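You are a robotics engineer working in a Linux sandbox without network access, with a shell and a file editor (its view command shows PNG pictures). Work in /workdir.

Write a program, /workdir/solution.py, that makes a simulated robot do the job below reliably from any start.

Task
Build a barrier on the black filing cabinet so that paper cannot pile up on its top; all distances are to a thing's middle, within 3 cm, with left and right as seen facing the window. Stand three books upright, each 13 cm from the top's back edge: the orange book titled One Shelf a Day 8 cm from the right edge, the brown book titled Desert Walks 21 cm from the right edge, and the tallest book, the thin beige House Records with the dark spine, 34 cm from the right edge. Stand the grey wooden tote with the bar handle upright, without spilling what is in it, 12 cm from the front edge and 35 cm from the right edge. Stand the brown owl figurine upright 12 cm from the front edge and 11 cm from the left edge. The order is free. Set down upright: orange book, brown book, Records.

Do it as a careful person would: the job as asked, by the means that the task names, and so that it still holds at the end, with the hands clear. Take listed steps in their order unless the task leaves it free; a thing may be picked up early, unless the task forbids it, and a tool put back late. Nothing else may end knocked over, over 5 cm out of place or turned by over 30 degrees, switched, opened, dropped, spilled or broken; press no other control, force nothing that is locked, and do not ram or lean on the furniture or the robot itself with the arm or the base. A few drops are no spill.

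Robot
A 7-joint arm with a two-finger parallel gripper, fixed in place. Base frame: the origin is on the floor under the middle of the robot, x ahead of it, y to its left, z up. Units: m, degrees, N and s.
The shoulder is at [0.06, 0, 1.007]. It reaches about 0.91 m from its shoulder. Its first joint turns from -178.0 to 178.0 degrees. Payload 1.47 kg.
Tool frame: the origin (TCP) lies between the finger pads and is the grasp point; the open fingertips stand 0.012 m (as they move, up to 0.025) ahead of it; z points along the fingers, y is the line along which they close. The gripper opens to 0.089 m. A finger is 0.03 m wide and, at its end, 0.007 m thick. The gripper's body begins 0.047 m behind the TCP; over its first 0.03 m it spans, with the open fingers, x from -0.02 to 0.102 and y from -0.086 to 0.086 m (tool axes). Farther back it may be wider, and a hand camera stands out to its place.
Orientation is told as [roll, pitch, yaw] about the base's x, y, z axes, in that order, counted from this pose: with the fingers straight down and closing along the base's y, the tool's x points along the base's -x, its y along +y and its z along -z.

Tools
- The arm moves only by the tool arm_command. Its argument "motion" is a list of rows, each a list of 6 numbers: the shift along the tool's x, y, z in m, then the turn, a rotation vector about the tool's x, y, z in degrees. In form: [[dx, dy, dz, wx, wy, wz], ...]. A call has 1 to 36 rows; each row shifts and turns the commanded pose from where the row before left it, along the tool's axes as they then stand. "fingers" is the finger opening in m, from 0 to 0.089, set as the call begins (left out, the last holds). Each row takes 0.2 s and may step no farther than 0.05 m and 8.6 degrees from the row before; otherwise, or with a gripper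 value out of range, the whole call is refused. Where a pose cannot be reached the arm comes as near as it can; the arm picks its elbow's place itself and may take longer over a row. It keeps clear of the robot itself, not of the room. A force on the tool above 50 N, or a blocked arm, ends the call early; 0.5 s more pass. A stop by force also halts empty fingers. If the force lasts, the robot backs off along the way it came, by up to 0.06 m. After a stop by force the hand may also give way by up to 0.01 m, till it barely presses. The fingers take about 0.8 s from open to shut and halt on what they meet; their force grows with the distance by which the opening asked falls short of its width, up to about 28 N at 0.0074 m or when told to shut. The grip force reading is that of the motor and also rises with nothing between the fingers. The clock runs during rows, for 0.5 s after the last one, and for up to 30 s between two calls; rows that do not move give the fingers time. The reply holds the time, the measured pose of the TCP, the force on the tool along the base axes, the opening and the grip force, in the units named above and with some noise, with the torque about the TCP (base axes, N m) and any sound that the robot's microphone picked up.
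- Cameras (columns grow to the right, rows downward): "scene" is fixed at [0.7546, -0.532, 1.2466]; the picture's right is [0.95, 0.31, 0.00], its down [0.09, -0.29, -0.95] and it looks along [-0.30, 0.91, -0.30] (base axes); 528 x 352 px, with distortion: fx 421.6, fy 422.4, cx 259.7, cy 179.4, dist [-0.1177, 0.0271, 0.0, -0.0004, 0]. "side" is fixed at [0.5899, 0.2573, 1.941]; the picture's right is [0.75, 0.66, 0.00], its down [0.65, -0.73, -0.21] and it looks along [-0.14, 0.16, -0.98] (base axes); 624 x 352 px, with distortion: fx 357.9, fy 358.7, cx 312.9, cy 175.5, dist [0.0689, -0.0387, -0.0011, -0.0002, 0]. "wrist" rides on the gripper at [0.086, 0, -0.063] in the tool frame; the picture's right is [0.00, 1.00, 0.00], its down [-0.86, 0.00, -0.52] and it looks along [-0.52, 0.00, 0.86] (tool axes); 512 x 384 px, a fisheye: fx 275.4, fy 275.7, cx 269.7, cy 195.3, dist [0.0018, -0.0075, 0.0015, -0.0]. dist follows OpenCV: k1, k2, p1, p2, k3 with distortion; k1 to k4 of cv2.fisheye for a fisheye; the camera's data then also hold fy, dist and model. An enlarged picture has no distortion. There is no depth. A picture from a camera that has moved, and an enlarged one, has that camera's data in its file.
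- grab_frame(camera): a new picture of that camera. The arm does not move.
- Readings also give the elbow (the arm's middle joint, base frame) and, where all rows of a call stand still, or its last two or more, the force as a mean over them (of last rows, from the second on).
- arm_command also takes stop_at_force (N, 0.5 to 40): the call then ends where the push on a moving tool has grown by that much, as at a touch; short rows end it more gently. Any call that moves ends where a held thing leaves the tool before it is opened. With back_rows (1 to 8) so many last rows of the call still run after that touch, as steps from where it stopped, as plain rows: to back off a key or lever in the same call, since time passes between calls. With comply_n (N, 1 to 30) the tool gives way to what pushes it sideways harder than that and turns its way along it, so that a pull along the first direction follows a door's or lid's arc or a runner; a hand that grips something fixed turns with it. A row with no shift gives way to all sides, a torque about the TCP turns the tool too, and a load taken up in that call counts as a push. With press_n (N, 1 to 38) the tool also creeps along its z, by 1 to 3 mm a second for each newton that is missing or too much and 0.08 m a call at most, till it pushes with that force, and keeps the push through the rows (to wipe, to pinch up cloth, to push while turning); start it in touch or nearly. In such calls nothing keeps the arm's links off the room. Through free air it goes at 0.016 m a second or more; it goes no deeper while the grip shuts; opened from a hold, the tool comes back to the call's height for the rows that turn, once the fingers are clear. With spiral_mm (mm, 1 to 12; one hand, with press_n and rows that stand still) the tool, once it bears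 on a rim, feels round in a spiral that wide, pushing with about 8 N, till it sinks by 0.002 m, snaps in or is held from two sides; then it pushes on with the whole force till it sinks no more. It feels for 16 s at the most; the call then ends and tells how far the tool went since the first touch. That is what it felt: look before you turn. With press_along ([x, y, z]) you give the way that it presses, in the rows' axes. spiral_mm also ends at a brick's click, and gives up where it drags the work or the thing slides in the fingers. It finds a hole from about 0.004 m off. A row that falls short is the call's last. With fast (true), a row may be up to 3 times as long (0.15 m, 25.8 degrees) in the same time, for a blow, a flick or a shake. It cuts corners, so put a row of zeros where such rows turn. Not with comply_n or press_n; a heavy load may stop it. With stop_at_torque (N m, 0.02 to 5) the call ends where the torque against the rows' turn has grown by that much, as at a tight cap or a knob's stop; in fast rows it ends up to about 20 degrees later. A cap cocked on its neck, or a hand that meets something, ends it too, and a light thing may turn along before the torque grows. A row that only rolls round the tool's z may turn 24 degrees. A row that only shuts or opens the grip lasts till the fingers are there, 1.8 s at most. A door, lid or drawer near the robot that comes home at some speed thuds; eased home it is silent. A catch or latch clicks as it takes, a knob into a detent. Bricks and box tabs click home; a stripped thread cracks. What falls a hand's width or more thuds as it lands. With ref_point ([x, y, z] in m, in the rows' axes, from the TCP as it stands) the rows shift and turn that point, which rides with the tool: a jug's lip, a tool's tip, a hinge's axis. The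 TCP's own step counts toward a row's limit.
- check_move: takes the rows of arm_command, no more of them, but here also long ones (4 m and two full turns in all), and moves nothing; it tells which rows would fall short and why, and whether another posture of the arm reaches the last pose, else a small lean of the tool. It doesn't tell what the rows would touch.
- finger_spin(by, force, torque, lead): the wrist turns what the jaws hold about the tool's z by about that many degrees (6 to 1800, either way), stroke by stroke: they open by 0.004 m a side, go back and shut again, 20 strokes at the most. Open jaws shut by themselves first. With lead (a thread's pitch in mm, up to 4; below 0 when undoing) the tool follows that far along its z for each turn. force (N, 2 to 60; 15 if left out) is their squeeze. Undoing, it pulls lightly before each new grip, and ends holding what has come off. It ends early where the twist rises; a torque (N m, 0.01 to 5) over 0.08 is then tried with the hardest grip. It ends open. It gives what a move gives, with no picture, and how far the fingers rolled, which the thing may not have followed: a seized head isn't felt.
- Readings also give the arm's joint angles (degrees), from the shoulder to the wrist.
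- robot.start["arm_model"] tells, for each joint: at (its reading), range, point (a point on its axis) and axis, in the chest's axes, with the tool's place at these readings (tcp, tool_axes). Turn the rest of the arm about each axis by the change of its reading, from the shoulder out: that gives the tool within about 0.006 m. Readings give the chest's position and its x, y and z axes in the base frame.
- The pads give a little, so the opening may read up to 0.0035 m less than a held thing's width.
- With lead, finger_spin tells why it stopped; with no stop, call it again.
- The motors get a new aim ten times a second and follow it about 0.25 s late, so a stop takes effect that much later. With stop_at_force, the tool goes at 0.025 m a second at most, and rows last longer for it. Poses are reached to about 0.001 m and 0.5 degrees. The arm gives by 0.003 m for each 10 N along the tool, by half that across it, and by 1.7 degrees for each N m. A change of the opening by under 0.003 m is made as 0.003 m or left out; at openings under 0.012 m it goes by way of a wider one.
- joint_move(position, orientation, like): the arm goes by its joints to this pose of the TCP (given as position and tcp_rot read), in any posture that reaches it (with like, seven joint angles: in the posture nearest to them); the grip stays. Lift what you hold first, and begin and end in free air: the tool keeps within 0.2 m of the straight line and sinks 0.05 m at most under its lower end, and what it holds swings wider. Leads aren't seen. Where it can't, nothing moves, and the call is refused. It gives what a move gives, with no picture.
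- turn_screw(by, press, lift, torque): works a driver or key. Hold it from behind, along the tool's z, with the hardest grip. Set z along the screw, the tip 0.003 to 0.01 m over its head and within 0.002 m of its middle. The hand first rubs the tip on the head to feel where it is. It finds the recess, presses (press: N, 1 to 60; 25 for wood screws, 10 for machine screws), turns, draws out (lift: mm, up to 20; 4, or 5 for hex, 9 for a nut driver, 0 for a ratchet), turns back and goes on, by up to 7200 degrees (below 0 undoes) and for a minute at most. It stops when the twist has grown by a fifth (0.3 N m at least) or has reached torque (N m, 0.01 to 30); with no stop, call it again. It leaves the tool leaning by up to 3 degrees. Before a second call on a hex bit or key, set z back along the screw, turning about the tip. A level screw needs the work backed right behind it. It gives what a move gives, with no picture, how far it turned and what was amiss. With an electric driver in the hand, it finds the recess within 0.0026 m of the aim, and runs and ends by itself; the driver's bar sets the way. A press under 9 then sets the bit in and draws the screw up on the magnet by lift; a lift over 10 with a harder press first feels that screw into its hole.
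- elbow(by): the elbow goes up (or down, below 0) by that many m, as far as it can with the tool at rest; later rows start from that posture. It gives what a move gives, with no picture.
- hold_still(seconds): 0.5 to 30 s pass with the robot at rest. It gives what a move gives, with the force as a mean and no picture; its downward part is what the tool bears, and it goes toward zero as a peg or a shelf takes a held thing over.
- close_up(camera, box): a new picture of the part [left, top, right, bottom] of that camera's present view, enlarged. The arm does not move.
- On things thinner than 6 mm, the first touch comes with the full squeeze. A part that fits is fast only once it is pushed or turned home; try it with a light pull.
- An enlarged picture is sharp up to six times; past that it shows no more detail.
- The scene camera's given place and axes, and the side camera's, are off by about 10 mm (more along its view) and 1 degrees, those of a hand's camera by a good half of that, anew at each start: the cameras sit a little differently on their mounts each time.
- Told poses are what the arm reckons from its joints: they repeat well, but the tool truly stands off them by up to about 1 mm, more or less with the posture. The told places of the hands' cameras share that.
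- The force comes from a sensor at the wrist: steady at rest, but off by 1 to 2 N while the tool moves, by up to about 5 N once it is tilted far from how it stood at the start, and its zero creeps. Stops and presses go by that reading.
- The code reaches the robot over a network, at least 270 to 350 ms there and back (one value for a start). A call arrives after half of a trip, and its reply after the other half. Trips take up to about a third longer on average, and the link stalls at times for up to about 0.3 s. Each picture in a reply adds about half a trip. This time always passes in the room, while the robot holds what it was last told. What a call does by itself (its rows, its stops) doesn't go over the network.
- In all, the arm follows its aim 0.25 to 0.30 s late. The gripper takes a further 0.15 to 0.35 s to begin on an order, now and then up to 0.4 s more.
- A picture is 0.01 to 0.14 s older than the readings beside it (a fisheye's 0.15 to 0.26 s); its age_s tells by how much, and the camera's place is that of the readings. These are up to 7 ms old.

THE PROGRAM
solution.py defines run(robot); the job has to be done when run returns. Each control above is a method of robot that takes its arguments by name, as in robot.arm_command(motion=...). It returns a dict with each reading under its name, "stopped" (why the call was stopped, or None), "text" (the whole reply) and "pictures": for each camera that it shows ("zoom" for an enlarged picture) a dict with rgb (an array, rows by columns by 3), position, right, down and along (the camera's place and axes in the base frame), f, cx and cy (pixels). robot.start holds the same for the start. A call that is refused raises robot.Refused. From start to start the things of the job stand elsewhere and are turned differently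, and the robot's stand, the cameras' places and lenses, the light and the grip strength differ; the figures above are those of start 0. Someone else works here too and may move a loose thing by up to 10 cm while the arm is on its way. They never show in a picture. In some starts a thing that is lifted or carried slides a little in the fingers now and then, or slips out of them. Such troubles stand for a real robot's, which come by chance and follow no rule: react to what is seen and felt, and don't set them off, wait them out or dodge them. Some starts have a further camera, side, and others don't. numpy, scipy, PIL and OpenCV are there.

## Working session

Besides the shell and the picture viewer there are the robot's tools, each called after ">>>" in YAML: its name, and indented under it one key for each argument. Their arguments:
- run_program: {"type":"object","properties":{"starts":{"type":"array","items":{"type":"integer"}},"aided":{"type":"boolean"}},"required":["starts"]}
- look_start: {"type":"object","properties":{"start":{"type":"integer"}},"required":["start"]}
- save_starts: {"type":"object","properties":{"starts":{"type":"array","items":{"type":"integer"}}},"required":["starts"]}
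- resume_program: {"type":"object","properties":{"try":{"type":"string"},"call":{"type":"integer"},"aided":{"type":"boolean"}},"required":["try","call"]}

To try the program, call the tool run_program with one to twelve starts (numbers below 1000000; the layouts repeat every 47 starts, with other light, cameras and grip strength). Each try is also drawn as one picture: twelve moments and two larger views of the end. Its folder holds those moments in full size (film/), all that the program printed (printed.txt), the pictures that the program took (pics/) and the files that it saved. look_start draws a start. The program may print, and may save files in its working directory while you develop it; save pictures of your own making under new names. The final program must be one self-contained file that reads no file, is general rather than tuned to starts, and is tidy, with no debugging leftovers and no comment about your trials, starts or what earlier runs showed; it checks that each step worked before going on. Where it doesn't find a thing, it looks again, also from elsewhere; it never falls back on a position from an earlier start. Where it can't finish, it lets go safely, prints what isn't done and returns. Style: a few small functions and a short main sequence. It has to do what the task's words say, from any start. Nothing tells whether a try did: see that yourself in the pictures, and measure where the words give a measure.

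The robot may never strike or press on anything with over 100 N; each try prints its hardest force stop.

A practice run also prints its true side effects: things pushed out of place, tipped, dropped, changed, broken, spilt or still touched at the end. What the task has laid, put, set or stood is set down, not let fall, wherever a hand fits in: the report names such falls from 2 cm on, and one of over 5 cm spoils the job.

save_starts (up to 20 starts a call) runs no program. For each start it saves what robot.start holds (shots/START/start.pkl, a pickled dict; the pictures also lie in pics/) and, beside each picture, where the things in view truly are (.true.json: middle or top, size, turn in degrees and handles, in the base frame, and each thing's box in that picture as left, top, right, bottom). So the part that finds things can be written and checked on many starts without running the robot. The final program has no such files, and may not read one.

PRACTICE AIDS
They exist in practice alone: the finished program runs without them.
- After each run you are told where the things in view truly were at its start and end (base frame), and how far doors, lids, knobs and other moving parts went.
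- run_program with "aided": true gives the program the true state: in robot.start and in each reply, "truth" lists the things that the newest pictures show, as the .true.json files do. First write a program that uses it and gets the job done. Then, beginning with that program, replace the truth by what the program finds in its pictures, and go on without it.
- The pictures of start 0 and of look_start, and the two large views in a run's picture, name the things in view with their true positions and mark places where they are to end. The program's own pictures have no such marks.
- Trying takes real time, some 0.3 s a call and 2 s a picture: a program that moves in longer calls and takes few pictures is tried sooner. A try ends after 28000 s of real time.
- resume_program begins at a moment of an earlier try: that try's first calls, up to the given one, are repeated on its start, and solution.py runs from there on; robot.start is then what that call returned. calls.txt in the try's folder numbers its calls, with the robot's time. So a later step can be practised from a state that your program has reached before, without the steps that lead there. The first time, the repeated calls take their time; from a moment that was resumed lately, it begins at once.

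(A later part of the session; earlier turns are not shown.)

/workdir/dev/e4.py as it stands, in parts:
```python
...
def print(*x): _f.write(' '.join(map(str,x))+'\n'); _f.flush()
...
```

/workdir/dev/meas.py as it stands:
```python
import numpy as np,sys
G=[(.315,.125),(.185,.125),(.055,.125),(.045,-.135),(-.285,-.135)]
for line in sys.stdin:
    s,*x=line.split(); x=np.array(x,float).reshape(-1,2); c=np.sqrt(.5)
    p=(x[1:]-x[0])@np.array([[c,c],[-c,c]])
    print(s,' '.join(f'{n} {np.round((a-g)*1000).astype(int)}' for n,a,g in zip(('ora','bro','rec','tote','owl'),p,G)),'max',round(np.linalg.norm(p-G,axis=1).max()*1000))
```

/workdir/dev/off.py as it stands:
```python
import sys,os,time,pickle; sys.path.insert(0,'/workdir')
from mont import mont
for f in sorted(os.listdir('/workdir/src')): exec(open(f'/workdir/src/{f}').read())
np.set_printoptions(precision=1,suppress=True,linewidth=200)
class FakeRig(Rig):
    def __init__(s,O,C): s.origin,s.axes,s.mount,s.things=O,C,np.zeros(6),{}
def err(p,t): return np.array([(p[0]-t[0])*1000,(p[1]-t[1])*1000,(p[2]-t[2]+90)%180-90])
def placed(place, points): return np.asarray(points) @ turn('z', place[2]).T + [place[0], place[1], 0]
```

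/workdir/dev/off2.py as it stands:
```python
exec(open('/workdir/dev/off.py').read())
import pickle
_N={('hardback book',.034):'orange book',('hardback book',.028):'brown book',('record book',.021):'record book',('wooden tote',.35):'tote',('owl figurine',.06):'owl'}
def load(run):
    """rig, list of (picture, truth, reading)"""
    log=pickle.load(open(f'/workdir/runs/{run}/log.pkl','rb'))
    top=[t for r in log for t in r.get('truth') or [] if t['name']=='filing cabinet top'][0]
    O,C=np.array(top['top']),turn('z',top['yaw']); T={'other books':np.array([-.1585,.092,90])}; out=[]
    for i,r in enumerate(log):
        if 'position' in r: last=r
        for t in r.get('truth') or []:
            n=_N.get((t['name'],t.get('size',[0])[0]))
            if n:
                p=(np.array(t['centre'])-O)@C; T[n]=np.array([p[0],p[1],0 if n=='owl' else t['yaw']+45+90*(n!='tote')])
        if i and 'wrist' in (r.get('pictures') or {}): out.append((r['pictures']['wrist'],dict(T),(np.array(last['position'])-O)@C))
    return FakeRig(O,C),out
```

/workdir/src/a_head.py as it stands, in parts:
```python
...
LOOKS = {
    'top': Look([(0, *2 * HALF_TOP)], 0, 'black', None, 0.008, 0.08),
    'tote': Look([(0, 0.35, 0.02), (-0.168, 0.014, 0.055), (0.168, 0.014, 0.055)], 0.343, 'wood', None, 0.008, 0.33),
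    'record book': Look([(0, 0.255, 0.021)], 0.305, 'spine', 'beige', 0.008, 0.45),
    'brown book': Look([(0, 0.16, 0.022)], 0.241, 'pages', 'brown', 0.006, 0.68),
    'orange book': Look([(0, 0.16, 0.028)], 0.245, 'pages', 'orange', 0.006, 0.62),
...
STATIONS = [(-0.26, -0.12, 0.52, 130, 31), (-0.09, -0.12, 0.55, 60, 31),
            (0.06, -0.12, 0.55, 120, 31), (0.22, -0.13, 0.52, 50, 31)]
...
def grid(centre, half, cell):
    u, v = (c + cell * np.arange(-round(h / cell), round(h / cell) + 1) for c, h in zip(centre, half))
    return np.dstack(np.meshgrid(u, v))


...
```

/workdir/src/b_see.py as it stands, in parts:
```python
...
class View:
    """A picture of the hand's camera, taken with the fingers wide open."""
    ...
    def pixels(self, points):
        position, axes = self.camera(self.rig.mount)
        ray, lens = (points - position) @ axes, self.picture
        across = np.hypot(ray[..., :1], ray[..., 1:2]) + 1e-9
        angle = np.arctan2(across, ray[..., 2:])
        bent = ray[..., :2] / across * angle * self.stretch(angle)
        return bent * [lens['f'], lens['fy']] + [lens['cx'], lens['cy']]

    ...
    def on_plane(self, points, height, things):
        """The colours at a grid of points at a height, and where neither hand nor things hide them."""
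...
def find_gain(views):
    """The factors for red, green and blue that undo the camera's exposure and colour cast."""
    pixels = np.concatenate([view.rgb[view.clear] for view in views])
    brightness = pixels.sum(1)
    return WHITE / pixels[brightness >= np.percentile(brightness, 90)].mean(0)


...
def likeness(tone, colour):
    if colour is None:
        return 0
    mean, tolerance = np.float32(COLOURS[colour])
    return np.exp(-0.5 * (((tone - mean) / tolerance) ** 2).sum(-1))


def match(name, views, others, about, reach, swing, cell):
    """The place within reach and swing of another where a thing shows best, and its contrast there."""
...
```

>>> run_program:
  starts: [133,601,612,623,634,645,656,667]

```text
start 133: the program ran to its end; ended at 477 s after 190 calls; force stops 0; side effects: none; picture: runs/015_start133/film.png
truly, at the start (base frame, m): hardback book middle [0.412, 0.478, 0.904], turned -45.0 degrees; filing cabinet top top [0.378, 0.386, 0.78], turned -45.0 degrees; hardback book middle [0.392, 0.503, 0.902], turned -45.0 degrees; record book middle [0.286, 0.623, 0.932], turned -45.0 degrees; wooden tote middle [0.179, 0.405, 0.955], turned -53.0 degrees; owl figurine middle [0.339, 0.148, 0.831], turned 160.0 degrees; hang tag middle [0.258, 0.3, 1.08], turned to 0.0 degrees (shut -80.0, open 80.0); wooden ball middle [0.228, 0.374, 0.837], turned -15.0 degrees
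truly, at the end (base frame, m): hardback book middle [0.695, 0.255, 0.904], turned -45.0 degrees; filing cabinet top top [0.378, 0.386, 0.78], turned -45.0 degrees; hardback book middle [0.598, 0.341, 0.902], turned -45.0 degrees; record book middle [0.505, 0.431, 0.932], turned -45.0 degrees; wooden tote middle [0.314, 0.253, 0.955], turned -42.0 degrees; owl figurine middle [0.082, 0.486, 0.831], turned 160.0 degrees; hang tag middle [0.412, 0.165, 1.08], turned to 0.5 degrees (shut -80.0, open 80.0)
truly, parts that move: hang tag turns from -80 (shut) to 80 (open) degrees: 0 at the start, -0.6 to 0.8 on the way, 0.5 at the end; upper file drawer slides from 0 (shut) to 360 (open) mm: 0 at the start, 0 to 0 on the way, -0 at the end; fourth blind slat turns from 0 (shut) to 85 (open) degrees: 0 at the start, 0 to 0 on the way, 0 at the end; fifth blind slat turns from 0 (shut) to 85 (open) degrees: 0 at the start, 0 to 0 on the way, 0 at the end; third blind slat turns from 0 (shut) to 85 (open) degrees: 0 at the start, 0 to 0 on the way, 0 at the end; sixth blind slat turns from 0 (shut) to 85 (open) degrees: 0 at the start, 0 to 0 on the way, 0 at the end; second blind slat turns from 0 (shut) to 85 (open) degrees: 0 at the start, 0 to 0 on the way, 0 at the end; seventh blind slat turns from 0 (shut) to 85 (open) degrees: 0 at the start, 0 to 0 on the way, 0 at the end
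The barrier stands.

start 601: the program ran to its end; ended at 578 s after 240 calls; force stops 0; side effects: none; picture: runs/015_start601/film.png
truly, at the start (base frame, m): hardback book middle [0.412, 0.549, 0.904], turned -45.0 degrees; filing cabinet top top [0.378, 0.456, 0.78], turned -45.0 degrees; hardback book middle [0.392, 0.574, 0.902], turned -45.0 degrees; record book middle [0.286, 0.694, 0.932], turned -45.0 degrees; wooden tote middle [0.179, 0.476, 0.955], turned -53.0 degrees; owl figurine middle [0.51, 0.282, 0.831], turned 132.0 degrees; hang tag middle [0.258, 0.371, 1.08], turned to 0.0 degrees (shut -80.0, open 80.0); wooden ball middle [0.228, 0.445, 0.837], turned -15.0 degrees
truly, at the end (base frame, m): hardback book middle [0.687, 0.333, 0.904], turned -45.0 degrees; filing cabinet top top [0.378, 0.456, 0.78], turned -45.0 degrees; hardback book middle [0.591, 0.418, 0.902], turned -45.0 degrees; record book middle [0.498, 0.511, 0.932], turned -45.0 degrees; wooden tote middle [0.316, 0.332, 0.955], turned -44.0 degrees; owl figurine middle [0.084, 0.562, 0.831], turned 133.0 degrees; hang tag middle [0.411, 0.241, 1.08], turned to 0.1 degrees (shut -80.0, open 80.0)
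truly, parts that move: hang tag turns from -80 (shut) to 80 (open) degrees: 0 at the start, -0.7 to 1 on the way, 0.1 at the end; upper file drawer slides from 0 (shut) to 360 (open) mm: 0 at the start, 0 to 0 on the way, 0 at the end; fourth blind slat turns from 0 (shut) to 85 (open) degrees: 0 at the start, 0 to 0 on the way, 0 at the end; fifth blind slat turns from 0 (shut) to 85 (open) degrees: 0 at the start, 0 to 0 on the way, 0 at the end; third blind slat turns from 0 (shut) to 85 (open) degrees: 0 at the start, 0 to 0 on the way, 0 at the end; sixth blind slat turns from 0 (shut) to 85 (open) degrees: 0 at the start, 0 to 0 on the way, 0 at the end; second blind slat turns from 0 (shut) to 85 (open) degrees: 0 at the start, 0 to 0 on the way, 0 at the end; first blind slat turns from 0 (shut) to 85 (open) degrees: 0 at the start, 0 to 0 on the way, 0 at the end
The barrier stands.

start 612: the program ran to its end; ended at 848 s after 372 calls; force stops 0; side effects: none; picture: runs/015_start612/film.png
truly, at the start (base frame, m): hardback book middle [0.412, 0.478, 0.904], turned -45.0 degrees; filing cabinet top top [0.378, 0.386, 0.78], turned -45.0 degrees; hardback book middle [0.392, 0.503, 0.902], turned -45.0 degrees; record book middle [0.286, 0.623, 0.932], turned -45.0 degrees; wooden tote middle [0.179, 0.405, 0.955], turned -53.0 degrees; owl figurine middle [0.438, 0.046, 0.831], turned 32.0 degrees; hang tag middle [0.258, 0.3, 1.08], turned to 0.0 degrees (shut -80.0, open 80.0); glass float ball middle [0.162, 0.461, 0.837], turned -15.0 degrees; wooden ball middle [0.228, 0.374, 0.837], turned -15.0 degrees; hardback book middle [0.321, 0.575, 0.903], turned -45.0 degrees; hardback book middle [0.339, 0.555, 0.903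], turned -45.0 degrees
truly, at the end (base frame, m): hardback book middle [0.411, 0.479, 0.904], turned -45.0 degrees; filing cabinet top top [0.378, 0.386, 0.78], turned -45.0 degrees; hardback book middle [0.392, 0.503, 0.902], turned -45.0 degrees; record book middle [0.496, 0.444, 0.932], turned -44.0 degrees; wooden tote middle [0.31, 0.264, 0.955], turned -45.0 degrees; owl figurine middle [0.074, 0.489, 0.831], turned 32.0 degrees; hang tag middle [0.405, 0.172, 1.08], turned to 1.2 degrees (shut -80.0, open 80.0)
truly, parts that move: hang tag turns from -80 (shut) to 80 (open) degrees: 0 at the start, -0.7 to 2.5 on the way, 1.2 at the end; upper file drawer slides from 0 (shut) to 360 (open) mm: 0 at the start, 0 to 0 on the way, 0 at the end; fourth blind slat turns from 0 (shut) to 85 (open) degrees: 0 at the start, 0 to 0 on the way, 0 at the end; fifth blind slat turns from 0 (shut) to 85 (open) degrees: 0 at the start, 0 to 0 on the way, 0 at the end; third blind slat turns from 0 (shut) to 85 (open) degrees: 0 at the start, 0 to 0 on the way, 0 at the end; sixth blind slat turns from 0 (shut) to 85 (open) degrees: 0 at the start, 0 to 0 on the way, 0 at the end; second blind slat turns from 0 (shut) to 85 (open) degrees: 0 at the start, 0 to 0 on the way, 0 at the end; seventh blind slat turns from 0 (shut) to 85 (open) degrees: 0 at the start, 0 to 0 on the way, 0 at the end
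Not in place: orange book, brown book

start 623: the program ran to its end; ended at 742 s after 314 calls; force stops 0; side effects: none; picture: runs/015_start623/film.png
truly, at the start (base frame, m): hardback book middle [0.518, 0.513, 0.904], turned -45.0 degrees; filing cabinet top top [0.484, 0.421, 0.78], turned -45.0 degrees; hardback book middle [0.498, 0.538, 0.902], turned -45.0 degrees; record book middle [0.392, 0.658, 0.932], turned -45.0 degrees; wooden tote middle [0.285, 0.441, 0.955], turned -53.0 degrees; owl figurine middle [0.605, 0.053, 0.831], turned 154.0 degrees; hang tag middle [0.364, 0.335, 1.08], turned to 0.0 degrees (shut -80.0, open 80.0); wooden ball middle [0.334, 0.41, 0.837], turned -15.0 degrees; hardback book middle [0.446, 0.59, 0.903], turned -45.0 degrees; hardback book middle [0.427, 0.61, 0.903], turned -45.0 degrees; glass float ball middle [0.268, 0.497, 0.837], turned -15.0 degrees
truly, at the end (base frame, m): hardback book middle [0.785, 0.289, 0.904], turned -65.0 degrees; filing cabinet top top [0.484, 0.421, 0.78], turned -45.0 degrees; hardback book middle [0.697, 0.385, 0.902], turned -44.0 degrees; record book middle [0.61, 0.473, 0.932], turned -45.0 degrees; wooden tote middle [0.423, 0.291, 0.955], turned -47.0 degrees; owl figurine middle [0.177, 0.53, 0.831], turned 153.0 degrees; hang tag middle [0.514, 0.194, 1.08], turned to 0.4 degrees (shut -80.0, open 80.0)
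truly, parts that move: hang tag turns from -80 (shut) to 80 (open) degrees: 0 at the start, -0.5 to 1 on the way, 0.4 at the end; upper file drawer slides from 0 (shut) to 360 (open) mm: 0 at the start, 0 to 0 on the way, 0 at the end; fourth blind slat turns from 0 (shut) to 85 (open) degrees: 0 at the start, 0 to 0 on the way, 0 at the end; fifth blind slat turns from 0 (shut) to 85 (open) degrees: 0 at the start, 0 to 0 on the way, 0 at the end; third blind slat turns from 0 (shut) to 85 (open) degrees: 0 at the start, 0 to 0 on the way, 0 at the end; second blind slat turns from 0 (shut) to 85 (open) degrees: 0 at the start, 0 to 0 on the way, 0 at the end; sixth blind slat turns from 0 (shut) to 85 (open) degrees: 0 at the start, 0 to 0 on the way, 0 at the end; first blind slat turns from 0 (shut) to 85 (open) degrees: 0 at the start, 0 to 0 on the way, 0 at the end
The barrier stands.

start 634: the program ran to its end; ended at 628 s after 269 calls; force stops 0; side effects: none; picture: runs/015_start634/film.png
truly, at the start (base frame, m): hardback book middle [0.377, 0.513, 0.904], turned -45.0 degrees; filing cabinet top top [0.343, 0.421, 0.78], turned -45.0 degrees; hardback book middle [0.356, 0.538, 0.902], turned -45.0 degrees; record book middle [0.251, 0.658, 0.932], turned -45.0 degrees; wooden tote middle [0.143, 0.441, 0.955], turned -53.0 degrees; owl figurine middle [0.411, 0.135, 0.831], turned -154.0 degrees; hang tag middle [0.223, 0.335, 1.08], turned to 0.0 degrees (shut -80.0, open 80.0)
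truly, at the end (base frame, m): hardback book middle [0.656, 0.289, 0.904], turned -45.0 degrees; filing cabinet top top [0.343, 0.421, 0.78], turned -45.0 degrees; hardback book middle [0.554, 0.382, 0.902], turned -45.0 degrees; record book middle [0.468, 0.471, 0.932], turned -45.0 degrees; wooden tote middle [0.278, 0.303, 0.955], turned -47.0 degrees; owl figurine middle [0.048, 0.532, 0.831], turned -153.0 degrees; hang tag middle [0.368, 0.206, 1.08], turned to 0.8 degrees (shut -80.0, open 80.0)
truly, parts that move: hang tag turns from -80 (shut) to 80 (open) degrees: 0 at the start, -0.4 to 1.2 on the way, 0.8 at the end; upper file drawer slides from 0 (shut) to 360 (open) mm: 0 at the start, 0 to 0 on the way, 0 at the end; fourth blind slat turns from 0 (shut) to 85 (open) degrees: 0 at the start, 0 to 0 on the way, 0 at the end; fifth blind slat turns from 0 (shut) to 85 (open) degrees: 0 at the start, 0 to 0 on the way, 0 at the end; third blind slat turns from 0 (shut) to 85 (open) degrees: 0 at the start, 0 to 0 on the way, 0 at the end; sixth blind slat turns from 0 (shut) to 85 (open) degrees: 0 at the start, 0 to 0 on the way, 0 at the end; second blind slat turns from 0 (shut) to 85 (open) degrees: 0 at the start, 0 to 0 on the way, 0 at the end; seventh blind slat turns from 0 (shut) to 85 (open) degrees: 0 at the start, 0 to 0 on the way, 0 at the end
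The barrier stands.

start 645: the program ran to its end; ended at 572 s after 241 calls; force stops 0; side effects: none; picture: runs/015_start645/film.png
truly, at the start (base frame, m): hardback book middle [0.483, 0.478, 0.904], turned -45.0 degrees; filing cabinet top top [0.449, 0.386, 0.78], turned -45.0 degrees; hardback book middle [0.462, 0.503, 0.902], turned -45.0 degrees; record book middle [0.357, 0.623, 0.932], turned -45.0 degrees; wooden tote middle [0.249, 0.405, 0.955], turned -53.0 degrees; owl figurine middle [0.529, 0.023, 0.831], turned 86.0 degrees; hang tag middle [0.329, 0.3, 1.08], turned to 0.0 degrees (shut -80.0, open 80.0); wooden ball middle [0.299, 0.374, 0.837], turned -15.0 degrees; glass float ball middle [0.233, 0.461, 0.837], turned -15.0 degrees; hardback book middle [0.41, 0.555, 0.903], turned -45.0 degrees; hardback book middle [0.391, 0.575, 0.903], turned -45.0 degrees
truly, at the end (base frame, m): hardback book middle [0.751, 0.254, 0.904], turned -45.0 degrees; filing cabinet top top [0.449, 0.386, 0.78], turned -45.0 degrees; hardback book middle [0.666, 0.341, 0.902], turned -45.0 degrees; record book middle [0.568, 0.438, 0.932], turned -45.0 degrees; wooden tote middle [0.38, 0.262, 0.955], turned -44.0 degrees; owl figurine middle [0.147, 0.489, 0.831], turned 86.0 degrees; hang tag middle [0.475, 0.171, 1.08], turned to 0.3 degrees (shut -80.0, open 80.0)
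truly, parts that move: hang tag turns from -80 (shut) to 80 (open) degrees: 0 at the start, -0.6 to 1.3 on the way, 0.3 at the end; upper file drawer slides from 0 (shut) to 360 (open) mm: 0 at the start, 0 to 0 on the way, 0 at the end; fourth blind slat turns from 0 (shut) to 85 (open) degrees: 0 at the start, 0 to 0 on the way, 0 at the end; fifth blind slat turns from 0 (shut) to 85 (open) degrees: 0 at the start, 0 to 0 on the way, 0 at the end; third blind slat turns from 0 (shut) to 85 (open) degrees: 0 at the start, 0 to 0 on the way, 0 at the end; sixth blind slat turns from 0 (shut) to 85 (open) degrees: 0 at the start, 0 to 0 on the way, 0 at the end; second blind slat turns from 0 (shut) to 85 (open) degrees: 0 at the start, 0 to 0 on the way, 0 at the end; first blind slat turns from 0 (shut) to 85 (open) degrees: 0 at the start, 0 to 0 on the way, 0 at the end
The barrier stands.

start 656: the program ran to its end; ended at 705 s after 291 calls; force stops 0; side effects: none; picture: runs/015_start656/film.png
truly, at the start (base frame, m): hardback book middle [0.412, 0.478, 0.904], turned -45.0 degrees; filing cabinet top top [0.378, 0.385, 0.78], turned -45.0 degrees; hardback book middle [0.392, 0.503, 0.902], turned -45.0 degrees; record book middle [0.286, 0.623, 0.932], turned -45.0 degrees; wooden tote middle [0.179, 0.405, 0.955], turned -53.0 degrees; owl figurine middle [0.475, 0.206, 0.831], turned 16.0 degrees; hang tag middle [0.258, 0.3, 1.08], turned to 0.0 degrees (shut -80.0, open 80.0); wooden ball middle [0.228, 0.374, 0.837], turned -15.0 degrees; hardback book middle [0.34, 0.555, 0.903], turned -45.0 degrees; hardback book middle [0.321, 0.574, 0.903], turned -45.0 degrees
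truly, at the end (base frame, m): hardback book middle [0.686, 0.249, 0.904], turned -45.0 degrees; filing cabinet top top [0.378, 0.385, 0.78], turned -45.0 degrees; hardback book middle [0.59, 0.347, 0.902], turned -45.0 degrees; record book middle [0.502, 0.436, 0.932], turned -45.0 degrees; wooden tote middle [0.308, 0.26, 0.955], turned -46.0 degrees; owl figurine middle [0.08, 0.49, 0.831], turned 14.0 degrees; hang tag middle [0.399, 0.165, 1.08], turned to -0.0 degrees (shut -80.0, open 80.0)
truly, parts that move: hang tag turns from -80 (shut) to 80 (open) degrees: 0 at the start, -0.7 to 0.9 on the way, -0 at the end; upper file drawer slides from 0 (shut) to 360 (open) mm: 0 at the start, 0 to 0 on the way, -0 at the end; fourth blind slat turns from 0 (shut) to 85 (open) degrees: 0 at the start, 0 to 0 on the way, 0 at the end; fifth blind slat turns from 0 (shut) to 85 (open) degrees: 0 at the start, 0 to 0 on the way, 0 at the end; third blind slat turns from 0 (shut) to 85 (open) degrees: 0 at the start, 0 to 0 on the way, 0 at the end; sixth blind slat turns from 0 (shut) to 85 (open) degrees: 0 at the start, 0 to 0 on the way, 0 at the end; second blind slat turns from 0 (shut) to 85 (open) degrees: 0 at the start, 0 to 0 on the way, 0 at the end; seventh blind slat turns from 0 (shut) to 85 (open) degrees: 0 at the start, 0 to 0 on the way, 0 at the end
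The barrier stands.

start 667: the program ran to its end; ended at 868 s after 376 calls; force stops 0; side effects: none; picture: runs/015_start667/film.png
truly, at the start (base frame, m): hardback book middle [0.412, 0.549, 0.904], turned -45.0 degrees; filing cabinet top top [0.378, 0.456, 0.78], turned -45.0 degrees; hardback book middle [0.392, 0.574, 0.902], turned -45.0 degrees; record book middle [0.286, 0.694, 0.932], turned -45.0 degrees; wooden tote middle [0.179, 0.476, 0.955], turned -53.0 degrees; owl figurine middle [0.369, 0.272, 0.831], turned 118.0 degrees; hang tag middle [0.258, 0.371, 1.08], turned to 0.0 degrees (shut -80.0, open 80.0); wooden ball middle [0.228, 0.445, 0.837], turned -15.0 degrees; glass float ball middle [0.162, 0.532, 0.837], turned -15.0 degrees; hardback book middle [0.339, 0.626, 0.903], turned -45.0 degrees; hardback book middle [0.321, 0.645, 0.903], turned -45.0 degrees
truly, at the end (base frame, m): hardback book middle [0.68, 0.325, 0.904], turned -45.0 degrees; filing cabinet top top [0.378, 0.456, 0.78], turned -45.0 degrees; hardback book middle [0.599, 0.417, 0.902], turned -45.0 degrees; record book middle [0.499, 0.51, 0.932], turned -45.0 degrees; wooden tote middle [0.314, 0.324, 0.955], turned -46.0 degrees; owl figurine middle [0.082, 0.567, 0.831], turned 117.0 degrees; hang tag middle [0.407, 0.23, 1.08], turned to 0.5 degrees (shut -80.0, open 80.0)
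truly, parts that move: hang tag turns from -80 (shut) to 80 (open) degrees: 0 at the start, -0.7 to 1.2 on the way, 0.5 at the end; upper file drawer slides from 0 (shut) to 360 (open) mm: 0 at the start, 0 to 0 on the way, 0 at the end; fourth blind slat turns from 0 (shut) to 85 (open) degrees: 0 at the start, 0 to 0 on the way, 0 at the end; fifth blind slat turns from 0 (shut) to 85 (open) degrees: 0 at the start, 0 to 0 on the way, 0 at the end; third blind slat turns from 0 (shut) to 85 (open) degrees: 0 at the start, 0 to 0 on the way, 0 at the end; sixth blind slat turns from 0 (shut) to 85 (open) degrees: 0 at the start, 0 to 0 on the way, 0 at the end; second blind slat turns from 0 (shut) to 85 (open) degrees: 0 at the start, 0 to 0 on the way, 0 at the end; first blind slat turns from 0 (shut) to 85 (open) degrees: 0 at the start, 0 to 0 on the way, 0 at the end
The barrier stands.
```

```bash
cd /workdir; python3 dev/meas.py <<'EOF'
133 .378 .386 .695 .255 .598 .341 .505 .431 .314 .253 .082 .486
601 .378 .456 .687 .333 .591 .418 .498 .511 .316 .332 .084 .562
623 .484 .421 .785 .289 .697 .385 .61 .473 .423 .291 .177 .53
634 .343 .421 .656 .289 .554 .382 .468 .471 .278 .303 .048 .532
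645 .449 .386 .751 .254 .666 .341 .568 .438 .38 .262 .147 .489
656 .378 .385 .686 .249 .59 .347 .502 .436 .308 .26 .08 .49
667 .378 .456 .68 .325 .599 .417 .499 .51 .314 .324 .082 .567
EOF
grep -h "FRAME\|PLAN\|LASTLOOK" runs/015_start612/out.txt | cut -c1-130;  grep -h -m1 -A14 "PLAN orange.*yaw" runs/015_start612/out.txt | cut -c1-170; grep -h "LASTLOOK.*False" runs/015*/out.txt
```

```text
133 ora [2 7] bro [ 2 -1] rec [ 3 -3] tote [ 4 -4] owl [ 5 -4] max 7
601 ora [-10   7] bro [-8 -1] rec [-9 -1] tote [-1  3] owl [2 2] max 12
623 ora [-9 -5] bro [-9  0] rec [-3  1] tote [4 0] owl [-9 -5] max 10
634 ora [0 3] bro [-8 -3] rec [-2 -1] tote [-8  6] owl [-2  5] max 9
645 ora [-8 -5] bro [ 0 -3] rec [-8 -4] tote [-6 -1] owl [-1 -6] max 9
656 ora [-1 -3] bro [-8 -2] rec [-3 -1] tote [-6 -3] owl [ 0 -1] max 8
667 ora [-9 -4] bro [-1  4] rec [-8 -1] tote [ 3 -4] owl [-3  4] max 10
FRAME [0.381 0.391 0.78 ] -44.4 mount [0. 0. 0. 0. 0. 0.] true []
FRAME [0.369 0.39  0.78 ] -44.4 mount [ 2.533 -6.195  7.876 -6.985 -6.251 -8.919] true []
FRAME [0.374 0.392 0.78 ] -44.4 mount [ 2.533 -6.195  7.876 -6.985 -6.251 -8.919] true []
PLAN owl [-0.285 -0.135] None 1.5s
PLAN tote [0.2  0.02] (39, array([0.2  , 0.016, 0.335]), 'yaw', -8, 2, 'tilt', 0) 10.2s
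LASTLOOK tote True 0.37 0.38 [-12.  -2.  -1.]
PLAN tote [0.2  0.02] (37, array([0.204, 0.015, 0.335]), 'yaw', 4, 0, 'tilt', 0) 4.1s
LASTLOOK tote True 0.36 0.36 [-12.  -4.   0.]
PLAN owl [-0.285 -0.135] (58, array([-0.283, -0.139,  0.058]), 'yaw', 135, 135, 'tilt', 0) 1.1s
LASTLOOK owl True 0.43 0.43 [ 2. -4.  0.]
PLAN orange book [0.315 0.125] None 1.0s
PLAN tote [ 0.21  -0.165] (20, array([ 0.213, -0.168,  0.335]), 'yaw', 1, 1, 'tilt', 0) 2.7s
LASTLOOK tote True 0.33 0.33 [ 4. -4.  0.]
PLAN tote [ 0.21  -0.165] (9, array([ 0.21 , -0.161,  0.335]), 'yaw', 1, 1, 'tilt', 0) 2.6s
LASTLOOK tote True 0.36 0.36 [-42.  -6.   0.]
PLAN orange book [0.315 0.125] (36, array([0.313, 0.121, 0.23 ]), 'yaw', 90, 90, 'tilt', 10) 1.4s
LASTLOOK orange book True 0.78 0.78 [6. 0. 0.]
PLAN orange book [0.315 0.125] (36, array([0.313, 0.121, 0.23 ]), 'yaw', 90, 90, 'tilt', 10) 2.6s
LASTLOOK orange book True 0.77 0.77 [4. 0. 0.]
PLAN orange book [0.315 0.125] (36, array([0.312, 0.122, 0.23 ]), 'yaw', 90, 90, 'tilt', 10) 2.4s
LASTLOOK orange book True 0.80 0.80 [6. 0. 0.]
PLAN orange book [0.315 0.125] (36, array([0.312, 0.122, 0.23 ]), 'yaw', 90, 90, 'tilt', 10) 1.7s
LASTLOOK orange book True 0.76 0.76 [6. 0. 0.]
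PLAN orange book [0.315 0.125] (36, array([0.312, 0.122, 0.23 ]), 'yaw', 90, 90, 'tilt', 10) 2.2s
LASTLOOK orange book True 0.77 0.77 [6. 2. 0.]
PLAN brown book [0.185 0.125] None 2.0s
PLAN record book [0.055 0.125] (61, array([0.051, 0.127, 0.286]), 'yaw', 90, 90, 'tilt', 36) 2.1s
LASTLOOK record book True 0.62 0.62 [8. 4. 0.]
PLAN tote [ 0.045 -0.135] (17, array([ 0.047, -0.132,  0.335]), 'yaw', 3, 3, 'tilt', 0) 2.6s
LASTLOOK tote True 0.27 0.28 [-38.  -8.   0.]
PLAN orange book [0.315 0.125] None 0.7s
PLAN tote [ 0.21  -0.165] (17, array([ 0.207, -0.166,  0.335]), 'yaw', 3, -2, 'tilt', 0) 4.0s
LASTLOOK tote True 0.37 0.37 [-12.  -6.   0.]
PLAN orange book [0.315 0.125] None 0.4s
PLAN brown book [0.185 0.125] None 1.7s
PLAN tote [ 0.045 -0.135] (17, array([ 0.043, -0.137,  0.335]), 'yaw', 0, 0, 'tilt', 0) 1.6s
LASTLOOK tote True 0.35 0.35 [-42.  -6.  -1.]
PLAN orange book [0.315 0.125] (36, array([0.313, 0.121, 0.23 ]), 'yaw', 90, 90, 'tilt', 10) 1.4s
137 joi 0  [-14 -84 470] F [-0.4  1.3  0.6] T [-0.21 -0.05 -0.01] 0.0884 0.2 [ 47 -24   6 102   2  77   7] 326.5 w776  
138 arm 8  [-36  75 319] F [-0.3  1.5  0.5] T [-0.23 -0.07 -0.01] 0.0884 0.1  329.1 w780  
LASTLOOK orange book True 0.78 0.78 [6. 0. 0.]
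140 arm 1 {'fing': 0.06} [-36  75 319] F [0.  1.1 0.5] T [-0.18 -0.01  0.01] 0.0595 0.1  331.2 w784  
141 arm 5  [-38  91 280] F [-0.1  0.5  0.2] T [-0.08 -0.02  0.  ] 0.0595 0.1  333.1 w787  
142 arm 13 {'stop': 2} [-37  92 267] F [-0.2  0.1  0.4] T [-0.01 -0.06 -0.01] 0.0595 0.0  335.7 w790 stopped in row 9: the force on the tool changed by as much a 
143 arm 1  [-37  91 268] F [-0.5  0.1  0. ] T [-0.01 -0.07 -0.02] 0.0595 0.0  336.8 w792  
144 arm 10  [ -7  92 269] F [-0.6 -0.2 -0.4] T [ 0.02 -0.05  0.  ] 0.0595 0.3  339.7 w797  
145 arm 8 {'stop': 8} [ -8  91 257] F [-0.3  0.1  1.4] T [-0.07  0.01  0.01] 0.0595 0.3  341.5 w800 stopped in row 5: the force on the tool changed by as much a 
146 arm 1 {'fing': 0.06} [ -8  91 257] F [0.  0.  0.9] T [-0.06  0.03  0.02] 0.0595 0.7  342.6 w802  
147 arm 7  [ -8  75 345] F [-0.5  1.6  0.5] T [-0.23 -0.08 -0.03] 0.0595 0.0  344.8 w806  
148 arm 7 {'fing': 0.089} [  8 -82 470] F [-0.1  1.8  0.5] T [-0.24 -0.04 -0.01] 0.0884 0.1  347.0 w809  
149 joi 0  [-259 -120  520] F [-0.6  1.2  0.3] T [-0.16 -0.1   0.02] 0.0884 0.1 [ 82 -12   2  87   1  74  -2] 349.6 w812  
151 joi 0  [ -90 -120  550] F [-0.1  1.8  0.7] T [-0.27  0.02 -0.07] 0.0884 0.1 [ 61 -13  17  77 -24  99  55] 352.9 w818  
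```

```bash
cd /workdir && cat > dev/scan.py <<'EOF'
import re,sys,glob,numpy as np
for f in sorted(sum([glob.glob(f'/workdir/runs/{a}*/out.txt') for a in sys.argv[1:]],[])):
    prev={}; last=''; out=[]; ev=''
    for l in open(f):
        if l.startswith('PLAN') and 'None' not in l: last=l.split()[1][:3]; ev=''
        if l.startswith('LASTLOOK') and 'False' in l: ev+='M'
        if "'stop': 8" in l and 'stopped' in l: ev+='B'
        if re.search(r"arm \d+ \{'stop': (4|2.25)\}.*stopped",l): ev+='s'
        if 'left the' in l or 'leaves' in l: ev+='L'
        if l.startswith('SEEN'):
            cur={m[0]:np.array(m[2].split(),float) for m in re.findall(r'(\w{3}) (-?[\d.]+) \[([-\d ]+)\]',l)}
            miss=re.findall(r"\['.*'\]",l)
            for n,p in cur.items():
                if n in prev and n!=last and np.linalg.norm((p-prev[n])[:2])>8: out.append(f'!{n}{prev[n].astype(int)}>{p.astype(int)}')
            if last: out.append(f'{last}{ev}:{np.linalg.norm((cur[last]-prev[last])[:2]):.0f}' if last in cur else last+'?'); last=''
            if miss: out.append('?'+','.join(x[:3] for x in eval(miss[0])))
            prev.update(cur)
    print(f.split('/')[-2],*out)
EOF
python3 dev/scan.py 011_start11 013 015
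```

```text
011_start11 owl:83 owl:250 tot:378 ?tot owl:628 ?tot tot:158 ora:350 bros:141 bros:39 bro:82 rec:292 tot:1 tot:181
013_start102 owl:174 tot:370 owl:627 tot:188 ora:353 bro:262 rec:279 tot:172
013_start120 tot:362 owlB:1 !tot[183  20  -2]>[200  20  -2] owl:655 tot:175 ora:347 bro:251 rec:281 tot:165
013_start133 ?tot,bro,ora,oth ?tot,bro,ora,oth totM:1 ?tot,bro,ora totM:2 ?tot,bro,ora totM:4 ?tot,bro,ora ?bro
013_start156 owl:209 tots:33 tots:40 tot:346 owls:287 owl:343 ?tot tots:121 tot:57 ora:350 bros:29 bro:231 rec:279 tot:166
013_start54 tot:401 ?tot !tot[215  23   2]>[191  22   2] owl:402 ?tot !tot[191  22   2]>[216  23   2] tots:99 tot:87 ora:349 bros:191 bro:77 rec:293 tot:165
015_start133 tot:384 owl:428 tot:177 ora:361 bro:262 rec:291 tot:163
015_start601 owl:208 tot:393 owl:627 tots:23 tots:150 ora:349 bro:253 rec:278 tot:191
015_start612 tots:32 tot:351 owl:578 tots:109 tot:73 oraB:0 oraB:1 oraB:1 ?bro oraB:1 ?bro oraB:1 rec:276 ?bro tot:164 ?bro tot:160 ?bro tot:162 ?bro
015_start623 tots:385 owl:647 tots:31 tots:53 tot:98 oras:308 ora:41 bro:251 recs:7 recs:261 rec:356 tot:180
015_start634 tot:381 owls:11 owl:531 tot:185 oras:77 ora:280 bro:252 recs:211 rec:179 tot:166
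015_start645 tot:394 owl:606 tots:18 tots:54 tot:117 ora:349 bro:261 rec:280 tot:180
015_start656 owl:196 tot:367 owl:626 tot:190 oras:205 ora:153 bro:252 recs:212 rec:143 tot:9 tot:177
015_start667 owl:222 tots:306 tot:95 owls:172 owl:458 tots:77 tots:13 tot:97 ora:348 bros:14 bros:213 bro:42 rec:280 tot:5 tot:168
```

```bash
cd /workdir && python3 - <<'EOF'
import re,glob,numpy as np
for f in sorted(glob.glob('runs/015*/out.txt')):
    S={};L={}
    for l in open(f):
        if l.startswith('SEEN'):
            for n,s in re.findall(r'(\w{3}) (-?[\d.]+) \[',l): S.setdefault(n,[]).append(float(s))
        if l.startswith('LASTLOOK'):
            m=re.search(r'(True|False) (\S+) (\S+)',l); L.setdefault(l.split()[1][:3],[]).append(float(m[2]))
    print(f[9:17],*[f'{n} {min(s):.2f}' for n,s in S.items()],'| last',*[f'{n} {min(s):.2f}' for n,s in L.items()], [round(float(x),2) for x in re.findall(r'TOP.*float32\((.*?)\)',open(f).read())])
EOF
grep -h "SEEN" runs/015_start612/out.txt | cut -c1-150 | sed -n '1p;6,12p'; grep -A12 -m1 "PLAN owl.*yaw" runs/013_start120/out.txt | cut -c1-170
```

```text
start133 tot 0.38 rec 0.69 bro 0.88 ora 0.73 oth 0.63 owl 0.48 | last tot 0.27 owl 0.43 ora 0.85 bro 0.78 rec 0.61 [0.12, 0.14, 0.16]
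start601 tot 0.40 rec 0.68 bro 0.79 ora 0.70 oth 0.59 owl 0.46 | last owl 0.29 tot 0.26 ora 0.80 bro 0.87 rec 0.67 [0.16, 0.19, 0.21]
start612 tot 0.38 rec 0.64 bro 0.61 ora 0.76 oth 0.56 owl 0.44 | last tot 0.27 owl 0.43 ora 0.76 rec 0.62 [0.16, 0.19, 0.22]
start623 tot 0.40 rec 0.60 bro 0.93 ora 0.77 oth 0.63 owl 0.40 | last tot 0.24 owl 0.53 ora 0.70 bro 0.85 rec 0.46 [0.2, 0.21, 0.22]
start634 tot 0.39 rec 0.66 bro 0.81 ora 0.70 oth 0.62 owl 0.46 | last tot 0.31 owl 0.47 ora 0.76 bro 0.83 rec 0.46 [0.17, 0.23, 0.24]
start645 tot 0.37 rec 0.71 bro 0.88 ora 0.80 oth 0.61 owl 0.46 | last tot 0.22 owl 0.53 ora 0.79 bro 0.86 rec 0.63 [0.21, 0.23, 0.24]
start656 tot 0.38 rec 0.67 bro 0.88 ora 0.78 oth 0.63 owl 0.44 | last owl 0.33 tot 0.27 ora 0.72 bro 0.89 rec 0.55 [0.16, 0.21, 0.24]
start667 tot 0.40 rec 0.71 bro 0.79 ora 0.74 oth 0.58 owl 0.44 | last owl 0.29 tot 0.23 ora 0.79 bro 0.81 rec 0.68 [0.17, 0.21, 0.23]
SEEN tot 0.52 [-150 -124   -8] rec 0.68 [-229  107   90] bro 0.71 [-72  95  90] ora 0.82 [-38  92  90] oth 0.56 [-157   94   90] owl 0.45 [ 286 -198  
SEEN tot 0.42 [ 208 -153    3] rec 0.73 [-229  107   89] bro 0.71 [-72  95  90] ora 0.79 [-37  91  90] owl 0.51 [-288 -141   45]  943
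SEEN tot 0.42 [ 209 -153    3] rec 0.72 [-229  107   90] bro 0.70 [-71  95  90] ora 0.82 [-37  91  90] owl 0.51 [-288 -142   45]  960
SEEN tot 0.40 [ 212 -153    3] rec 0.69 [-229  108   90] bro 0.68 [-72  95  90] ora 0.80 [-38  92  90] owl 0.51 [-288 -142   45]  954
SEEN tot 0.41 [ 208 -153    3] rec 0.72 [-229  107   89] bro 0.66 [-72  95  90] ora 0.78 [-38  91  90] owl 0.49 [-288 -141   45] ['brown book'] 1194
SEEN tot 0.41 [ 208 -152    3] rec 0.64 [-228  107   89] bro 0.64 [-72  95  90] ora 0.77 [-38  92  90] owl 0.44 [-290 -143   45]  973
SEEN tot 0.41 [ 211 -153    3] rec 0.74 [-228  107   90] bro 0.64 [-72  95  90] ora 0.79 [-38  91  90] owl 0.50 [-288 -142   45] ['brown book'] 1198
SEEN tot 0.41 [ 208 -152    3] rec 0.69 [-228  107   90] bro 0.62 [-72  95  90] ora 0.78 [-38  92  90] owl 0.44 [-290 -143   45]  982
PLAN owl [-0.285 -0.135] (66, array([-0.284, -0.137,  0.058]), 'yaw', 135, 135, 'tilt', 0) 1.1s
51 joi 0  [ 334 -184  470] F [-0.5  0.1  0.2] T [-0.01 -0.06 -0.04] 0.0889 0.0 [  9 -16  -4  90  -2  90 -86] 126.2 w225  
52 arm 11  [ 364 -147  148] F [-0.1  0.2 -0.3] T [-0.02 -0.02 -0.01] 0.0889 0.1  129.2 w230  
LASTLOOK owl True 0.44 0.44 [ 0. -4.  0.]
54 arm 19 {'stop': 8} [ 366 -148   60] F [-0.4 -1.8 -0.3] T [ 0.14 -0.07  0.13] 0.0889 0.0  134.7 w238 stopped in row 19: the force on the tool changed by as much  
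55 arm 1 {'fing': 0.089} [ 367 -148   60] F [-0.6 -1.1 -0.3] T [ 0.06 -0.06  0.14] 0.0889 0.1  135.8 w241  
56 arm 6  [ 366 -148  151] F [-0.3  0.1 -0.3] T [ 0.01 -0.05 -0.02] 0.0889 0.1  137.9 w243  
57 arm 11 {'fing': 0.089} [ 334 -184  470] F [-0.5  0.1 -0.3] T [ 0.01 -0.06 -0.03] 0.0889 0.1  141.1 w246  
58 joi 0  [-260 -120  520] F [-0.4 -0.4  0.2] T [ 0.05 -0.08 -0.06] 0.0889 0.0 [ 81 -12   3  86   1  75  -1] 144.0 w249  
60 joi 0  [ -89 -120  550] F [-0.1  0.4  0.5] T [-0.08 -0.   -0.05] 0.0889 0.2 [ 60 -14  17  78 -24  99  56] 146.7 w254  
62 joi 0  [  59 -120  550] F [-0.3 -0.1  0.2] T [ 0.   -0.04 -0.03] 0.0889 0.0 [ 52 -25 -13  90  12  89 -33] 150.0 w259  
64 joi 0  [ 220 -130  520] F [-0.3 -0.  -0.2] T [ 0.01 -0.04 -0.02] 0.0889 0.1 [ 23 -27   2  98 -10  80  20] 152.7 w263  
SEEN tot 0.38 [183  20  -2] rec 0.68 [-227  106   90] bro 0.82 [-69  94  90] ora 0.78 [-36  90  90] owl 0.42 [ 365 -148   45]  981
```

```bash
cd /workdir && cat > dev/w4.py <<'EOF'
exec(open('/workdir/dev/off2.py').read())
def surveys(run):
    log=pickle.load(open(f'/workdir/runs/{run}/log.pkl','rb')); rig,w=load(run)
    O,C,m,_=log[-1]['rig']; frig=FakeRig(O,C); frig.mount=m; out=[]; last=None
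    for i in range(len(w)-3):
        if all(np.linalg.norm(w[i+k][2]-STATIONS[k][:3])<.02 for k in range(4)):
            T={n:np.r_[((rig.origin+rig.axes@[*p[:2],0]-O)@C)[:2],p[2]] for n,p in w[i+3][1].items()}
            if last is None or np.linalg.norm(T['tote']-last)>.004 or len(out)%3==0: out.append(([w[i+k][0] for k in range(4)],T))
            last=T['tote']
    return frig,out
if not os.path.exists('/workdir/dev/tote.pkl'):
    D=[]
    for run in ('011_start11','011_start7'):
        rig,S=surveys(run); D+=[(rig.origin,rig.axes,rig.mount,p,T) for p,T in S]
    pickle.dump(D,open('/workdir/dev/tote.pkl','wb'))
D=pickle.load(open('/workdir/dev/tote.pkl','rb'))
def trial(tag):
    E=[]
    for O,C,m,pics,T in D:
        rig=FakeRig(O,C); rig.mount=m; V=[View(rig,p) for p in pics]; rig.gain=find_gain(V)
        p,sc=match('tote',V,{},T['tote'],.05,4,.003); p,sc=match('tote',V,{},p,.008,3,.001)
        us=np.arange(-.04,.041,.01); prof=[match('tote',V,{},T['tote']+[u,0,0],.002,0,.002)[1] for u in us]
        E.append([*T['tote'][:2]*1000,*err(p,T['tote']),sc*100,*(np.array(prof)-max(prof))*100])
    print(tag); print(np.array(E).round().astype(int))
if __name__=='__main__': trial('now')
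EOF
python3 dev/w4.py
```

```text
now
[[-153 -128   -1    3    0   54  -30  -22  -12   -6    0   -5   -5   -7   -9]
 [ 202   -5    3    0    0   37   -6   -3   -1   -1    0   -1   -2   -4   -5]
 [ 230 -163    1    4    0   43   -3   -2   -2   -2    0   -3   -5   -8  -12]
 [ 230 -163    0    3    0   42   -3   -2   -2   -1    0   -2   -4   -7  -10]
 [  50 -137   -1    3    0   54  -12   -9   -6   -4    0   -4   -3   -5   -6]
 [-152 -128   -1    2    0   54  -26  -18  -10   -5    0   -6   -6   -8  -12]
 [-111 -121   -1    0    0   57  -24  -15   -6   -5    0   -5   -7  -17  -27]
 [ 199   17   -2    0    0   43  -42  -23   -8   -1    0   -4  -14  -31  -45]
 [ 199   17   -2    0    0   45  -42  -23   -8   -2    0   -5  -16  -33  -47]
 [ 222   -7   -1    0    0   46   -7   -4   -2   -1    0   -3   -4   -8  -12]
 [ 221 -166   -1    3    1   41   -5   -4   -4   -2    0   -4   -3   -6   -8]
 [ 221 -166   -1    2    0   41   -6   -5   -4   -2    0   -5   -4   -6   -8]
 [  55 -134   -3    1    0   52   -7   -6   -5   -3    0   -5   -4   -6   -8]
 [ 219 -162    0    3    0   42   -4   -2   -1   -1    0   -4   -6   -9  -13]
 [  51 -138   -2    1    0   54   -7   -5   -4   -3    0   -4   -4   -6   -9]]
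```

```bash
cd /workdir && cat > dev/w5.py <<'EOF'
exec(open('/workdir/dev/off2.py').read())
def usurveys(run):
    log=pickle.load(open(f'/workdir/runs/{run}/log.pkl','rb')); w=[]
    O,C,m,_=log[-1]['rig']
    for i,r in enumerate(log):
        if 'position' in r: last=r
        if i and 'wrist' in (r.get('pictures') or {}): w.append((r['pictures']['wrist'],(np.array(last['position'])-O)@C,i))
    out=[]
    for i in range(len(w)-3):
        if all(np.linalg.norm(w[i+k][1]-STATIONS[k][:3])<.03 for k in range(4)):
            out.append((O,C,m,[w[i+k][0] for k in range(4)]))
    return out
if __name__=='__main__':
  rows=[]
  for run,k in (('013_start54',1),('013_start54',4),('013_start54',-1),('013_start120',1)):
    O,C,m,pics=usurveys(run)[k]; rig=FakeRig(O,C); rig.mount=m; V=[View(rig,p) for p in pics]; rig.gain=find_gain(V)
    p,sc=match('tote',V,{},(0,0,0),HALF_TOP,10,.003); p,sc=match('tote',V,{},p,.008,3,.001); print(p*[1000,1000,1],sc)
    G=grid(p[:2],(.24,.07),.0015); ims=[]; votes=0; cnt=.2
    for v in V:
        px=v.pixels(np.dstack([G,np.full(G.shape[:2],.343)])).astype(np.float32)
        ims.append(np.uint8(np.clip(cv2.remap(v.rgb*rig.gain,px,None,cv2.INTER_LINEAR),0,255))[::-1,:,::-1])
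        t,c=v.on_plane(G,.343,{}); votes=votes+c*(likeness(t,'wood')-.4); cnt=cnt+c
    ims.append(cv2.cvtColor(np.uint8((votes/cnt+.4)*255)[::-1],cv2.COLOR_GRAY2BGR))
    for im in ims:
        pass
    rows.append(np.vstack([np.pad(i,((1,1),(1,1),(0,0))) for i in ims]))
  cv2.imwrite('/workdir/v/o.png',np.hstack(rows))
EOF
python3 dev/w5.py
```

```text
[215.   24.    1.9] 0.41143197
[ 209.  -163.     2.9] 0.4252357
[  48.  -131.    -1.9] 0.506228
[183.   20.   -1.9] 0.4290647
```

View /workdir/v/o.png

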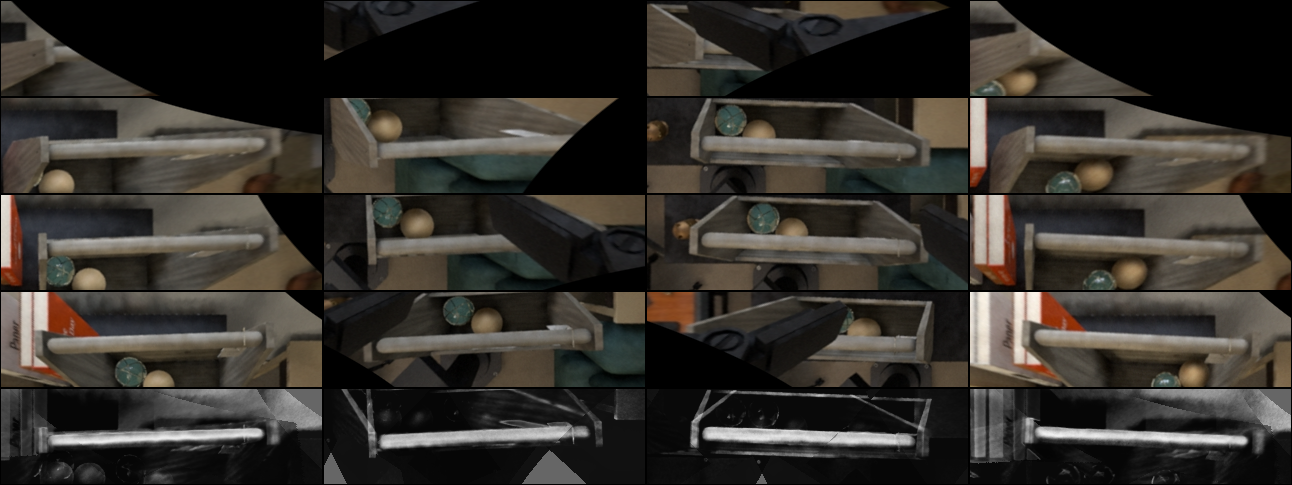

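```bash
cd /workdir && cat > dev/w6.py <<'EOF'
__name__='x'
exec(open('/workdir/dev/w4.py').read()); exec(open('/workdir/dev/w5.py').read())
U=[usurveys('013_start54')[k] for k in (1,2,3,4,-1)]+[usurveys('013_start120')[k] for k in (1,2,3,-1)]+[usurveys('015_start612')[k] for k in (2,3,5,6,-1)]+[usurveys('015_start133')[k] for k in (0,1,2,3,-1)]
def views(O,C,m,pics):
    rig=FakeRig(O,C); rig.mount=m; V=[View(rig,p) for p in pics]; rig.gain=find_gain(V); return V
DV=[(views(*d[:4]),d[4]['tote']) for d in D]; UV=[views(*u) for u in U]
UP=[match('tote',V,{},(0,0,0),HALF_TOP,10,.003)[0] for V in UV]
base=LOOKS['tote']
for tag,kw in (('now',{}),('bar322',dict(patches=[(0,.322,.02)])),('bar316',dict(patches=[(0,.316,.02)])),('bar322 rim12',dict(patches=[(0,.322,.02)],rim=.012)),('bar+pl',dict(patches=[(0,.316,.02),(-.17,.008,.04),(.17,.008,.04)]))):
    LOOKS['tote']=base._replace(**kw); E=[]; P=[]
    for V,T in DV:
        p,sc=match('tote',V,{},T,.05,4,.003); p,sc=match('tote',V,{},p,.008,3,.001)
        prof=np.array([match('tote',V,{},p+[u,0,0],.002,1,.002)[1] for u in (-.03,-.02,0,.02,.03)]); E.append([err(p,T)[0],sc*100,100*(prof[2]-prof[[0,1,3,4]].max())])
    for V,T in zip(UV,UP):
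        p,sc=match('tote',V,{},T,.05,4,.003); p,sc=match('tote',V,{},p,.008,3,.001)
        prof=np.array([match('tote',V,{},p+[u,0,0],.002,1,.002)[1] for u in (-.03,-.02,0,.02,.03)]); P.append([p[0]*1000,sc*100,100*(prof[2]-prof[[0,1,3,4]].max())])
    print(tag); print(np.array(E).T.round().astype(int)); print(np.array(P).T.round().astype(int),flush=True)
EOF
python3 dev/w6.py
```

```text
now
[[-1  3  1  0 -1 -1 -1 -2 -2 -1 -1 -1 -3  0 -2]
 [54 37 43 42 54 54 57 43 45 46 41 41 52 42 54]
 [ 4  1  3  3  5  4  6 10 10  2  4  3  4  3  4]]
[[ 215  199  206  209   48  183  200  200   39  183  183  208  209   43 -157  199  199  208   47]
 [  41   41   48   43   51   43   43   43   53   43   43   42   41   51   52   40   40   39   48]
 [   0    1    4    4    4    0    1    2    3    1    1    3    3    3    4    2    2    3    4]]
bar322
[[ -2   2  -1  -6   2  -2  -2   2   4   3 -14   4   2  -9  -8]
 [ 60  42  49  49  61  58  63  52  54  53  45  44  60  48  61]
 [  3   2   3   3   3   2   4  10  11   1   1   0   3   2   2]]
[[ 206  207  211  214   53  201  201  201   43  196  197  209  209   41 -156  205  204  212   49]
 [  49   49   53   48   58   51   50   50   61   52   51   48   47   59   60   48   48   45   56]
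 [   3    3    1    1    3    3    2    3    2    3    2    2    2    3    3    2    2    2    3]]
bar316
[[-2  2  1  0  0 -1 -2  1  1  2  1  0 -2  0 -1]
 [62 43 50 51 63 61 65 54 56 55 46 46 61 49 63]
 [ 5  4  4  2  5  5  6 14 13  2  1  1  3  2  4]]
[[ 208  208  208  210   50  201  201  201   41  198  198  210  210   43 -156  205  205  210   47]
 [  50   50   55   49   59   52   52   51   63   52   52   49   48   60   61   49   49   46   58]
 [   3    4    3    2    4    4    3    4    4    3    3    3    3    4    5    3    3    3    4]]
bar322 rim12
[[  3   1  -7  -8   4  11  10 -11 -11  -5 -14 -13   6  -9 -11]
 [ 60  43  51  52  60  59  63  52  54  53  49  48  60  50  62]
 [  1   1   3   2   1   1   2  13  12   2   2   1   1   2   1]]
[[ 206  207  215  217   56  196  195  196   47  195  195  201  202   38 -148  205  205  211   52]
 [  50   50   53   49   57   51   51   50   61   51   51   50   49   59   59   48   48   45   56]
 [   2    2    1    0    1    2    2    2    0    2    2    2    1    1    1    1    1    1    1]]
bar+pl
[[ -2   2   1   1   0  -1  -2   1   1   2   1   1  -2   0 -20]
 [ 60  43  50  50  61  59  63  50  52  54  46  46  60  49  60]
 [  4   3   4   2   4   4   6  13  14   3   2   1   2   3  -1]]
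[[ 208  208  208  210   50  201  201  201   41  198  198  210  211   43 -156  205  205  210   47]
 [  50   50   55   49   58   52   52   51   62   52   51   49   48   59   60   49   49   46   57]
 [   3    3    4    2    3    4    3    4    3    3    3    3    3    3    4    3    3    2    4]]
```

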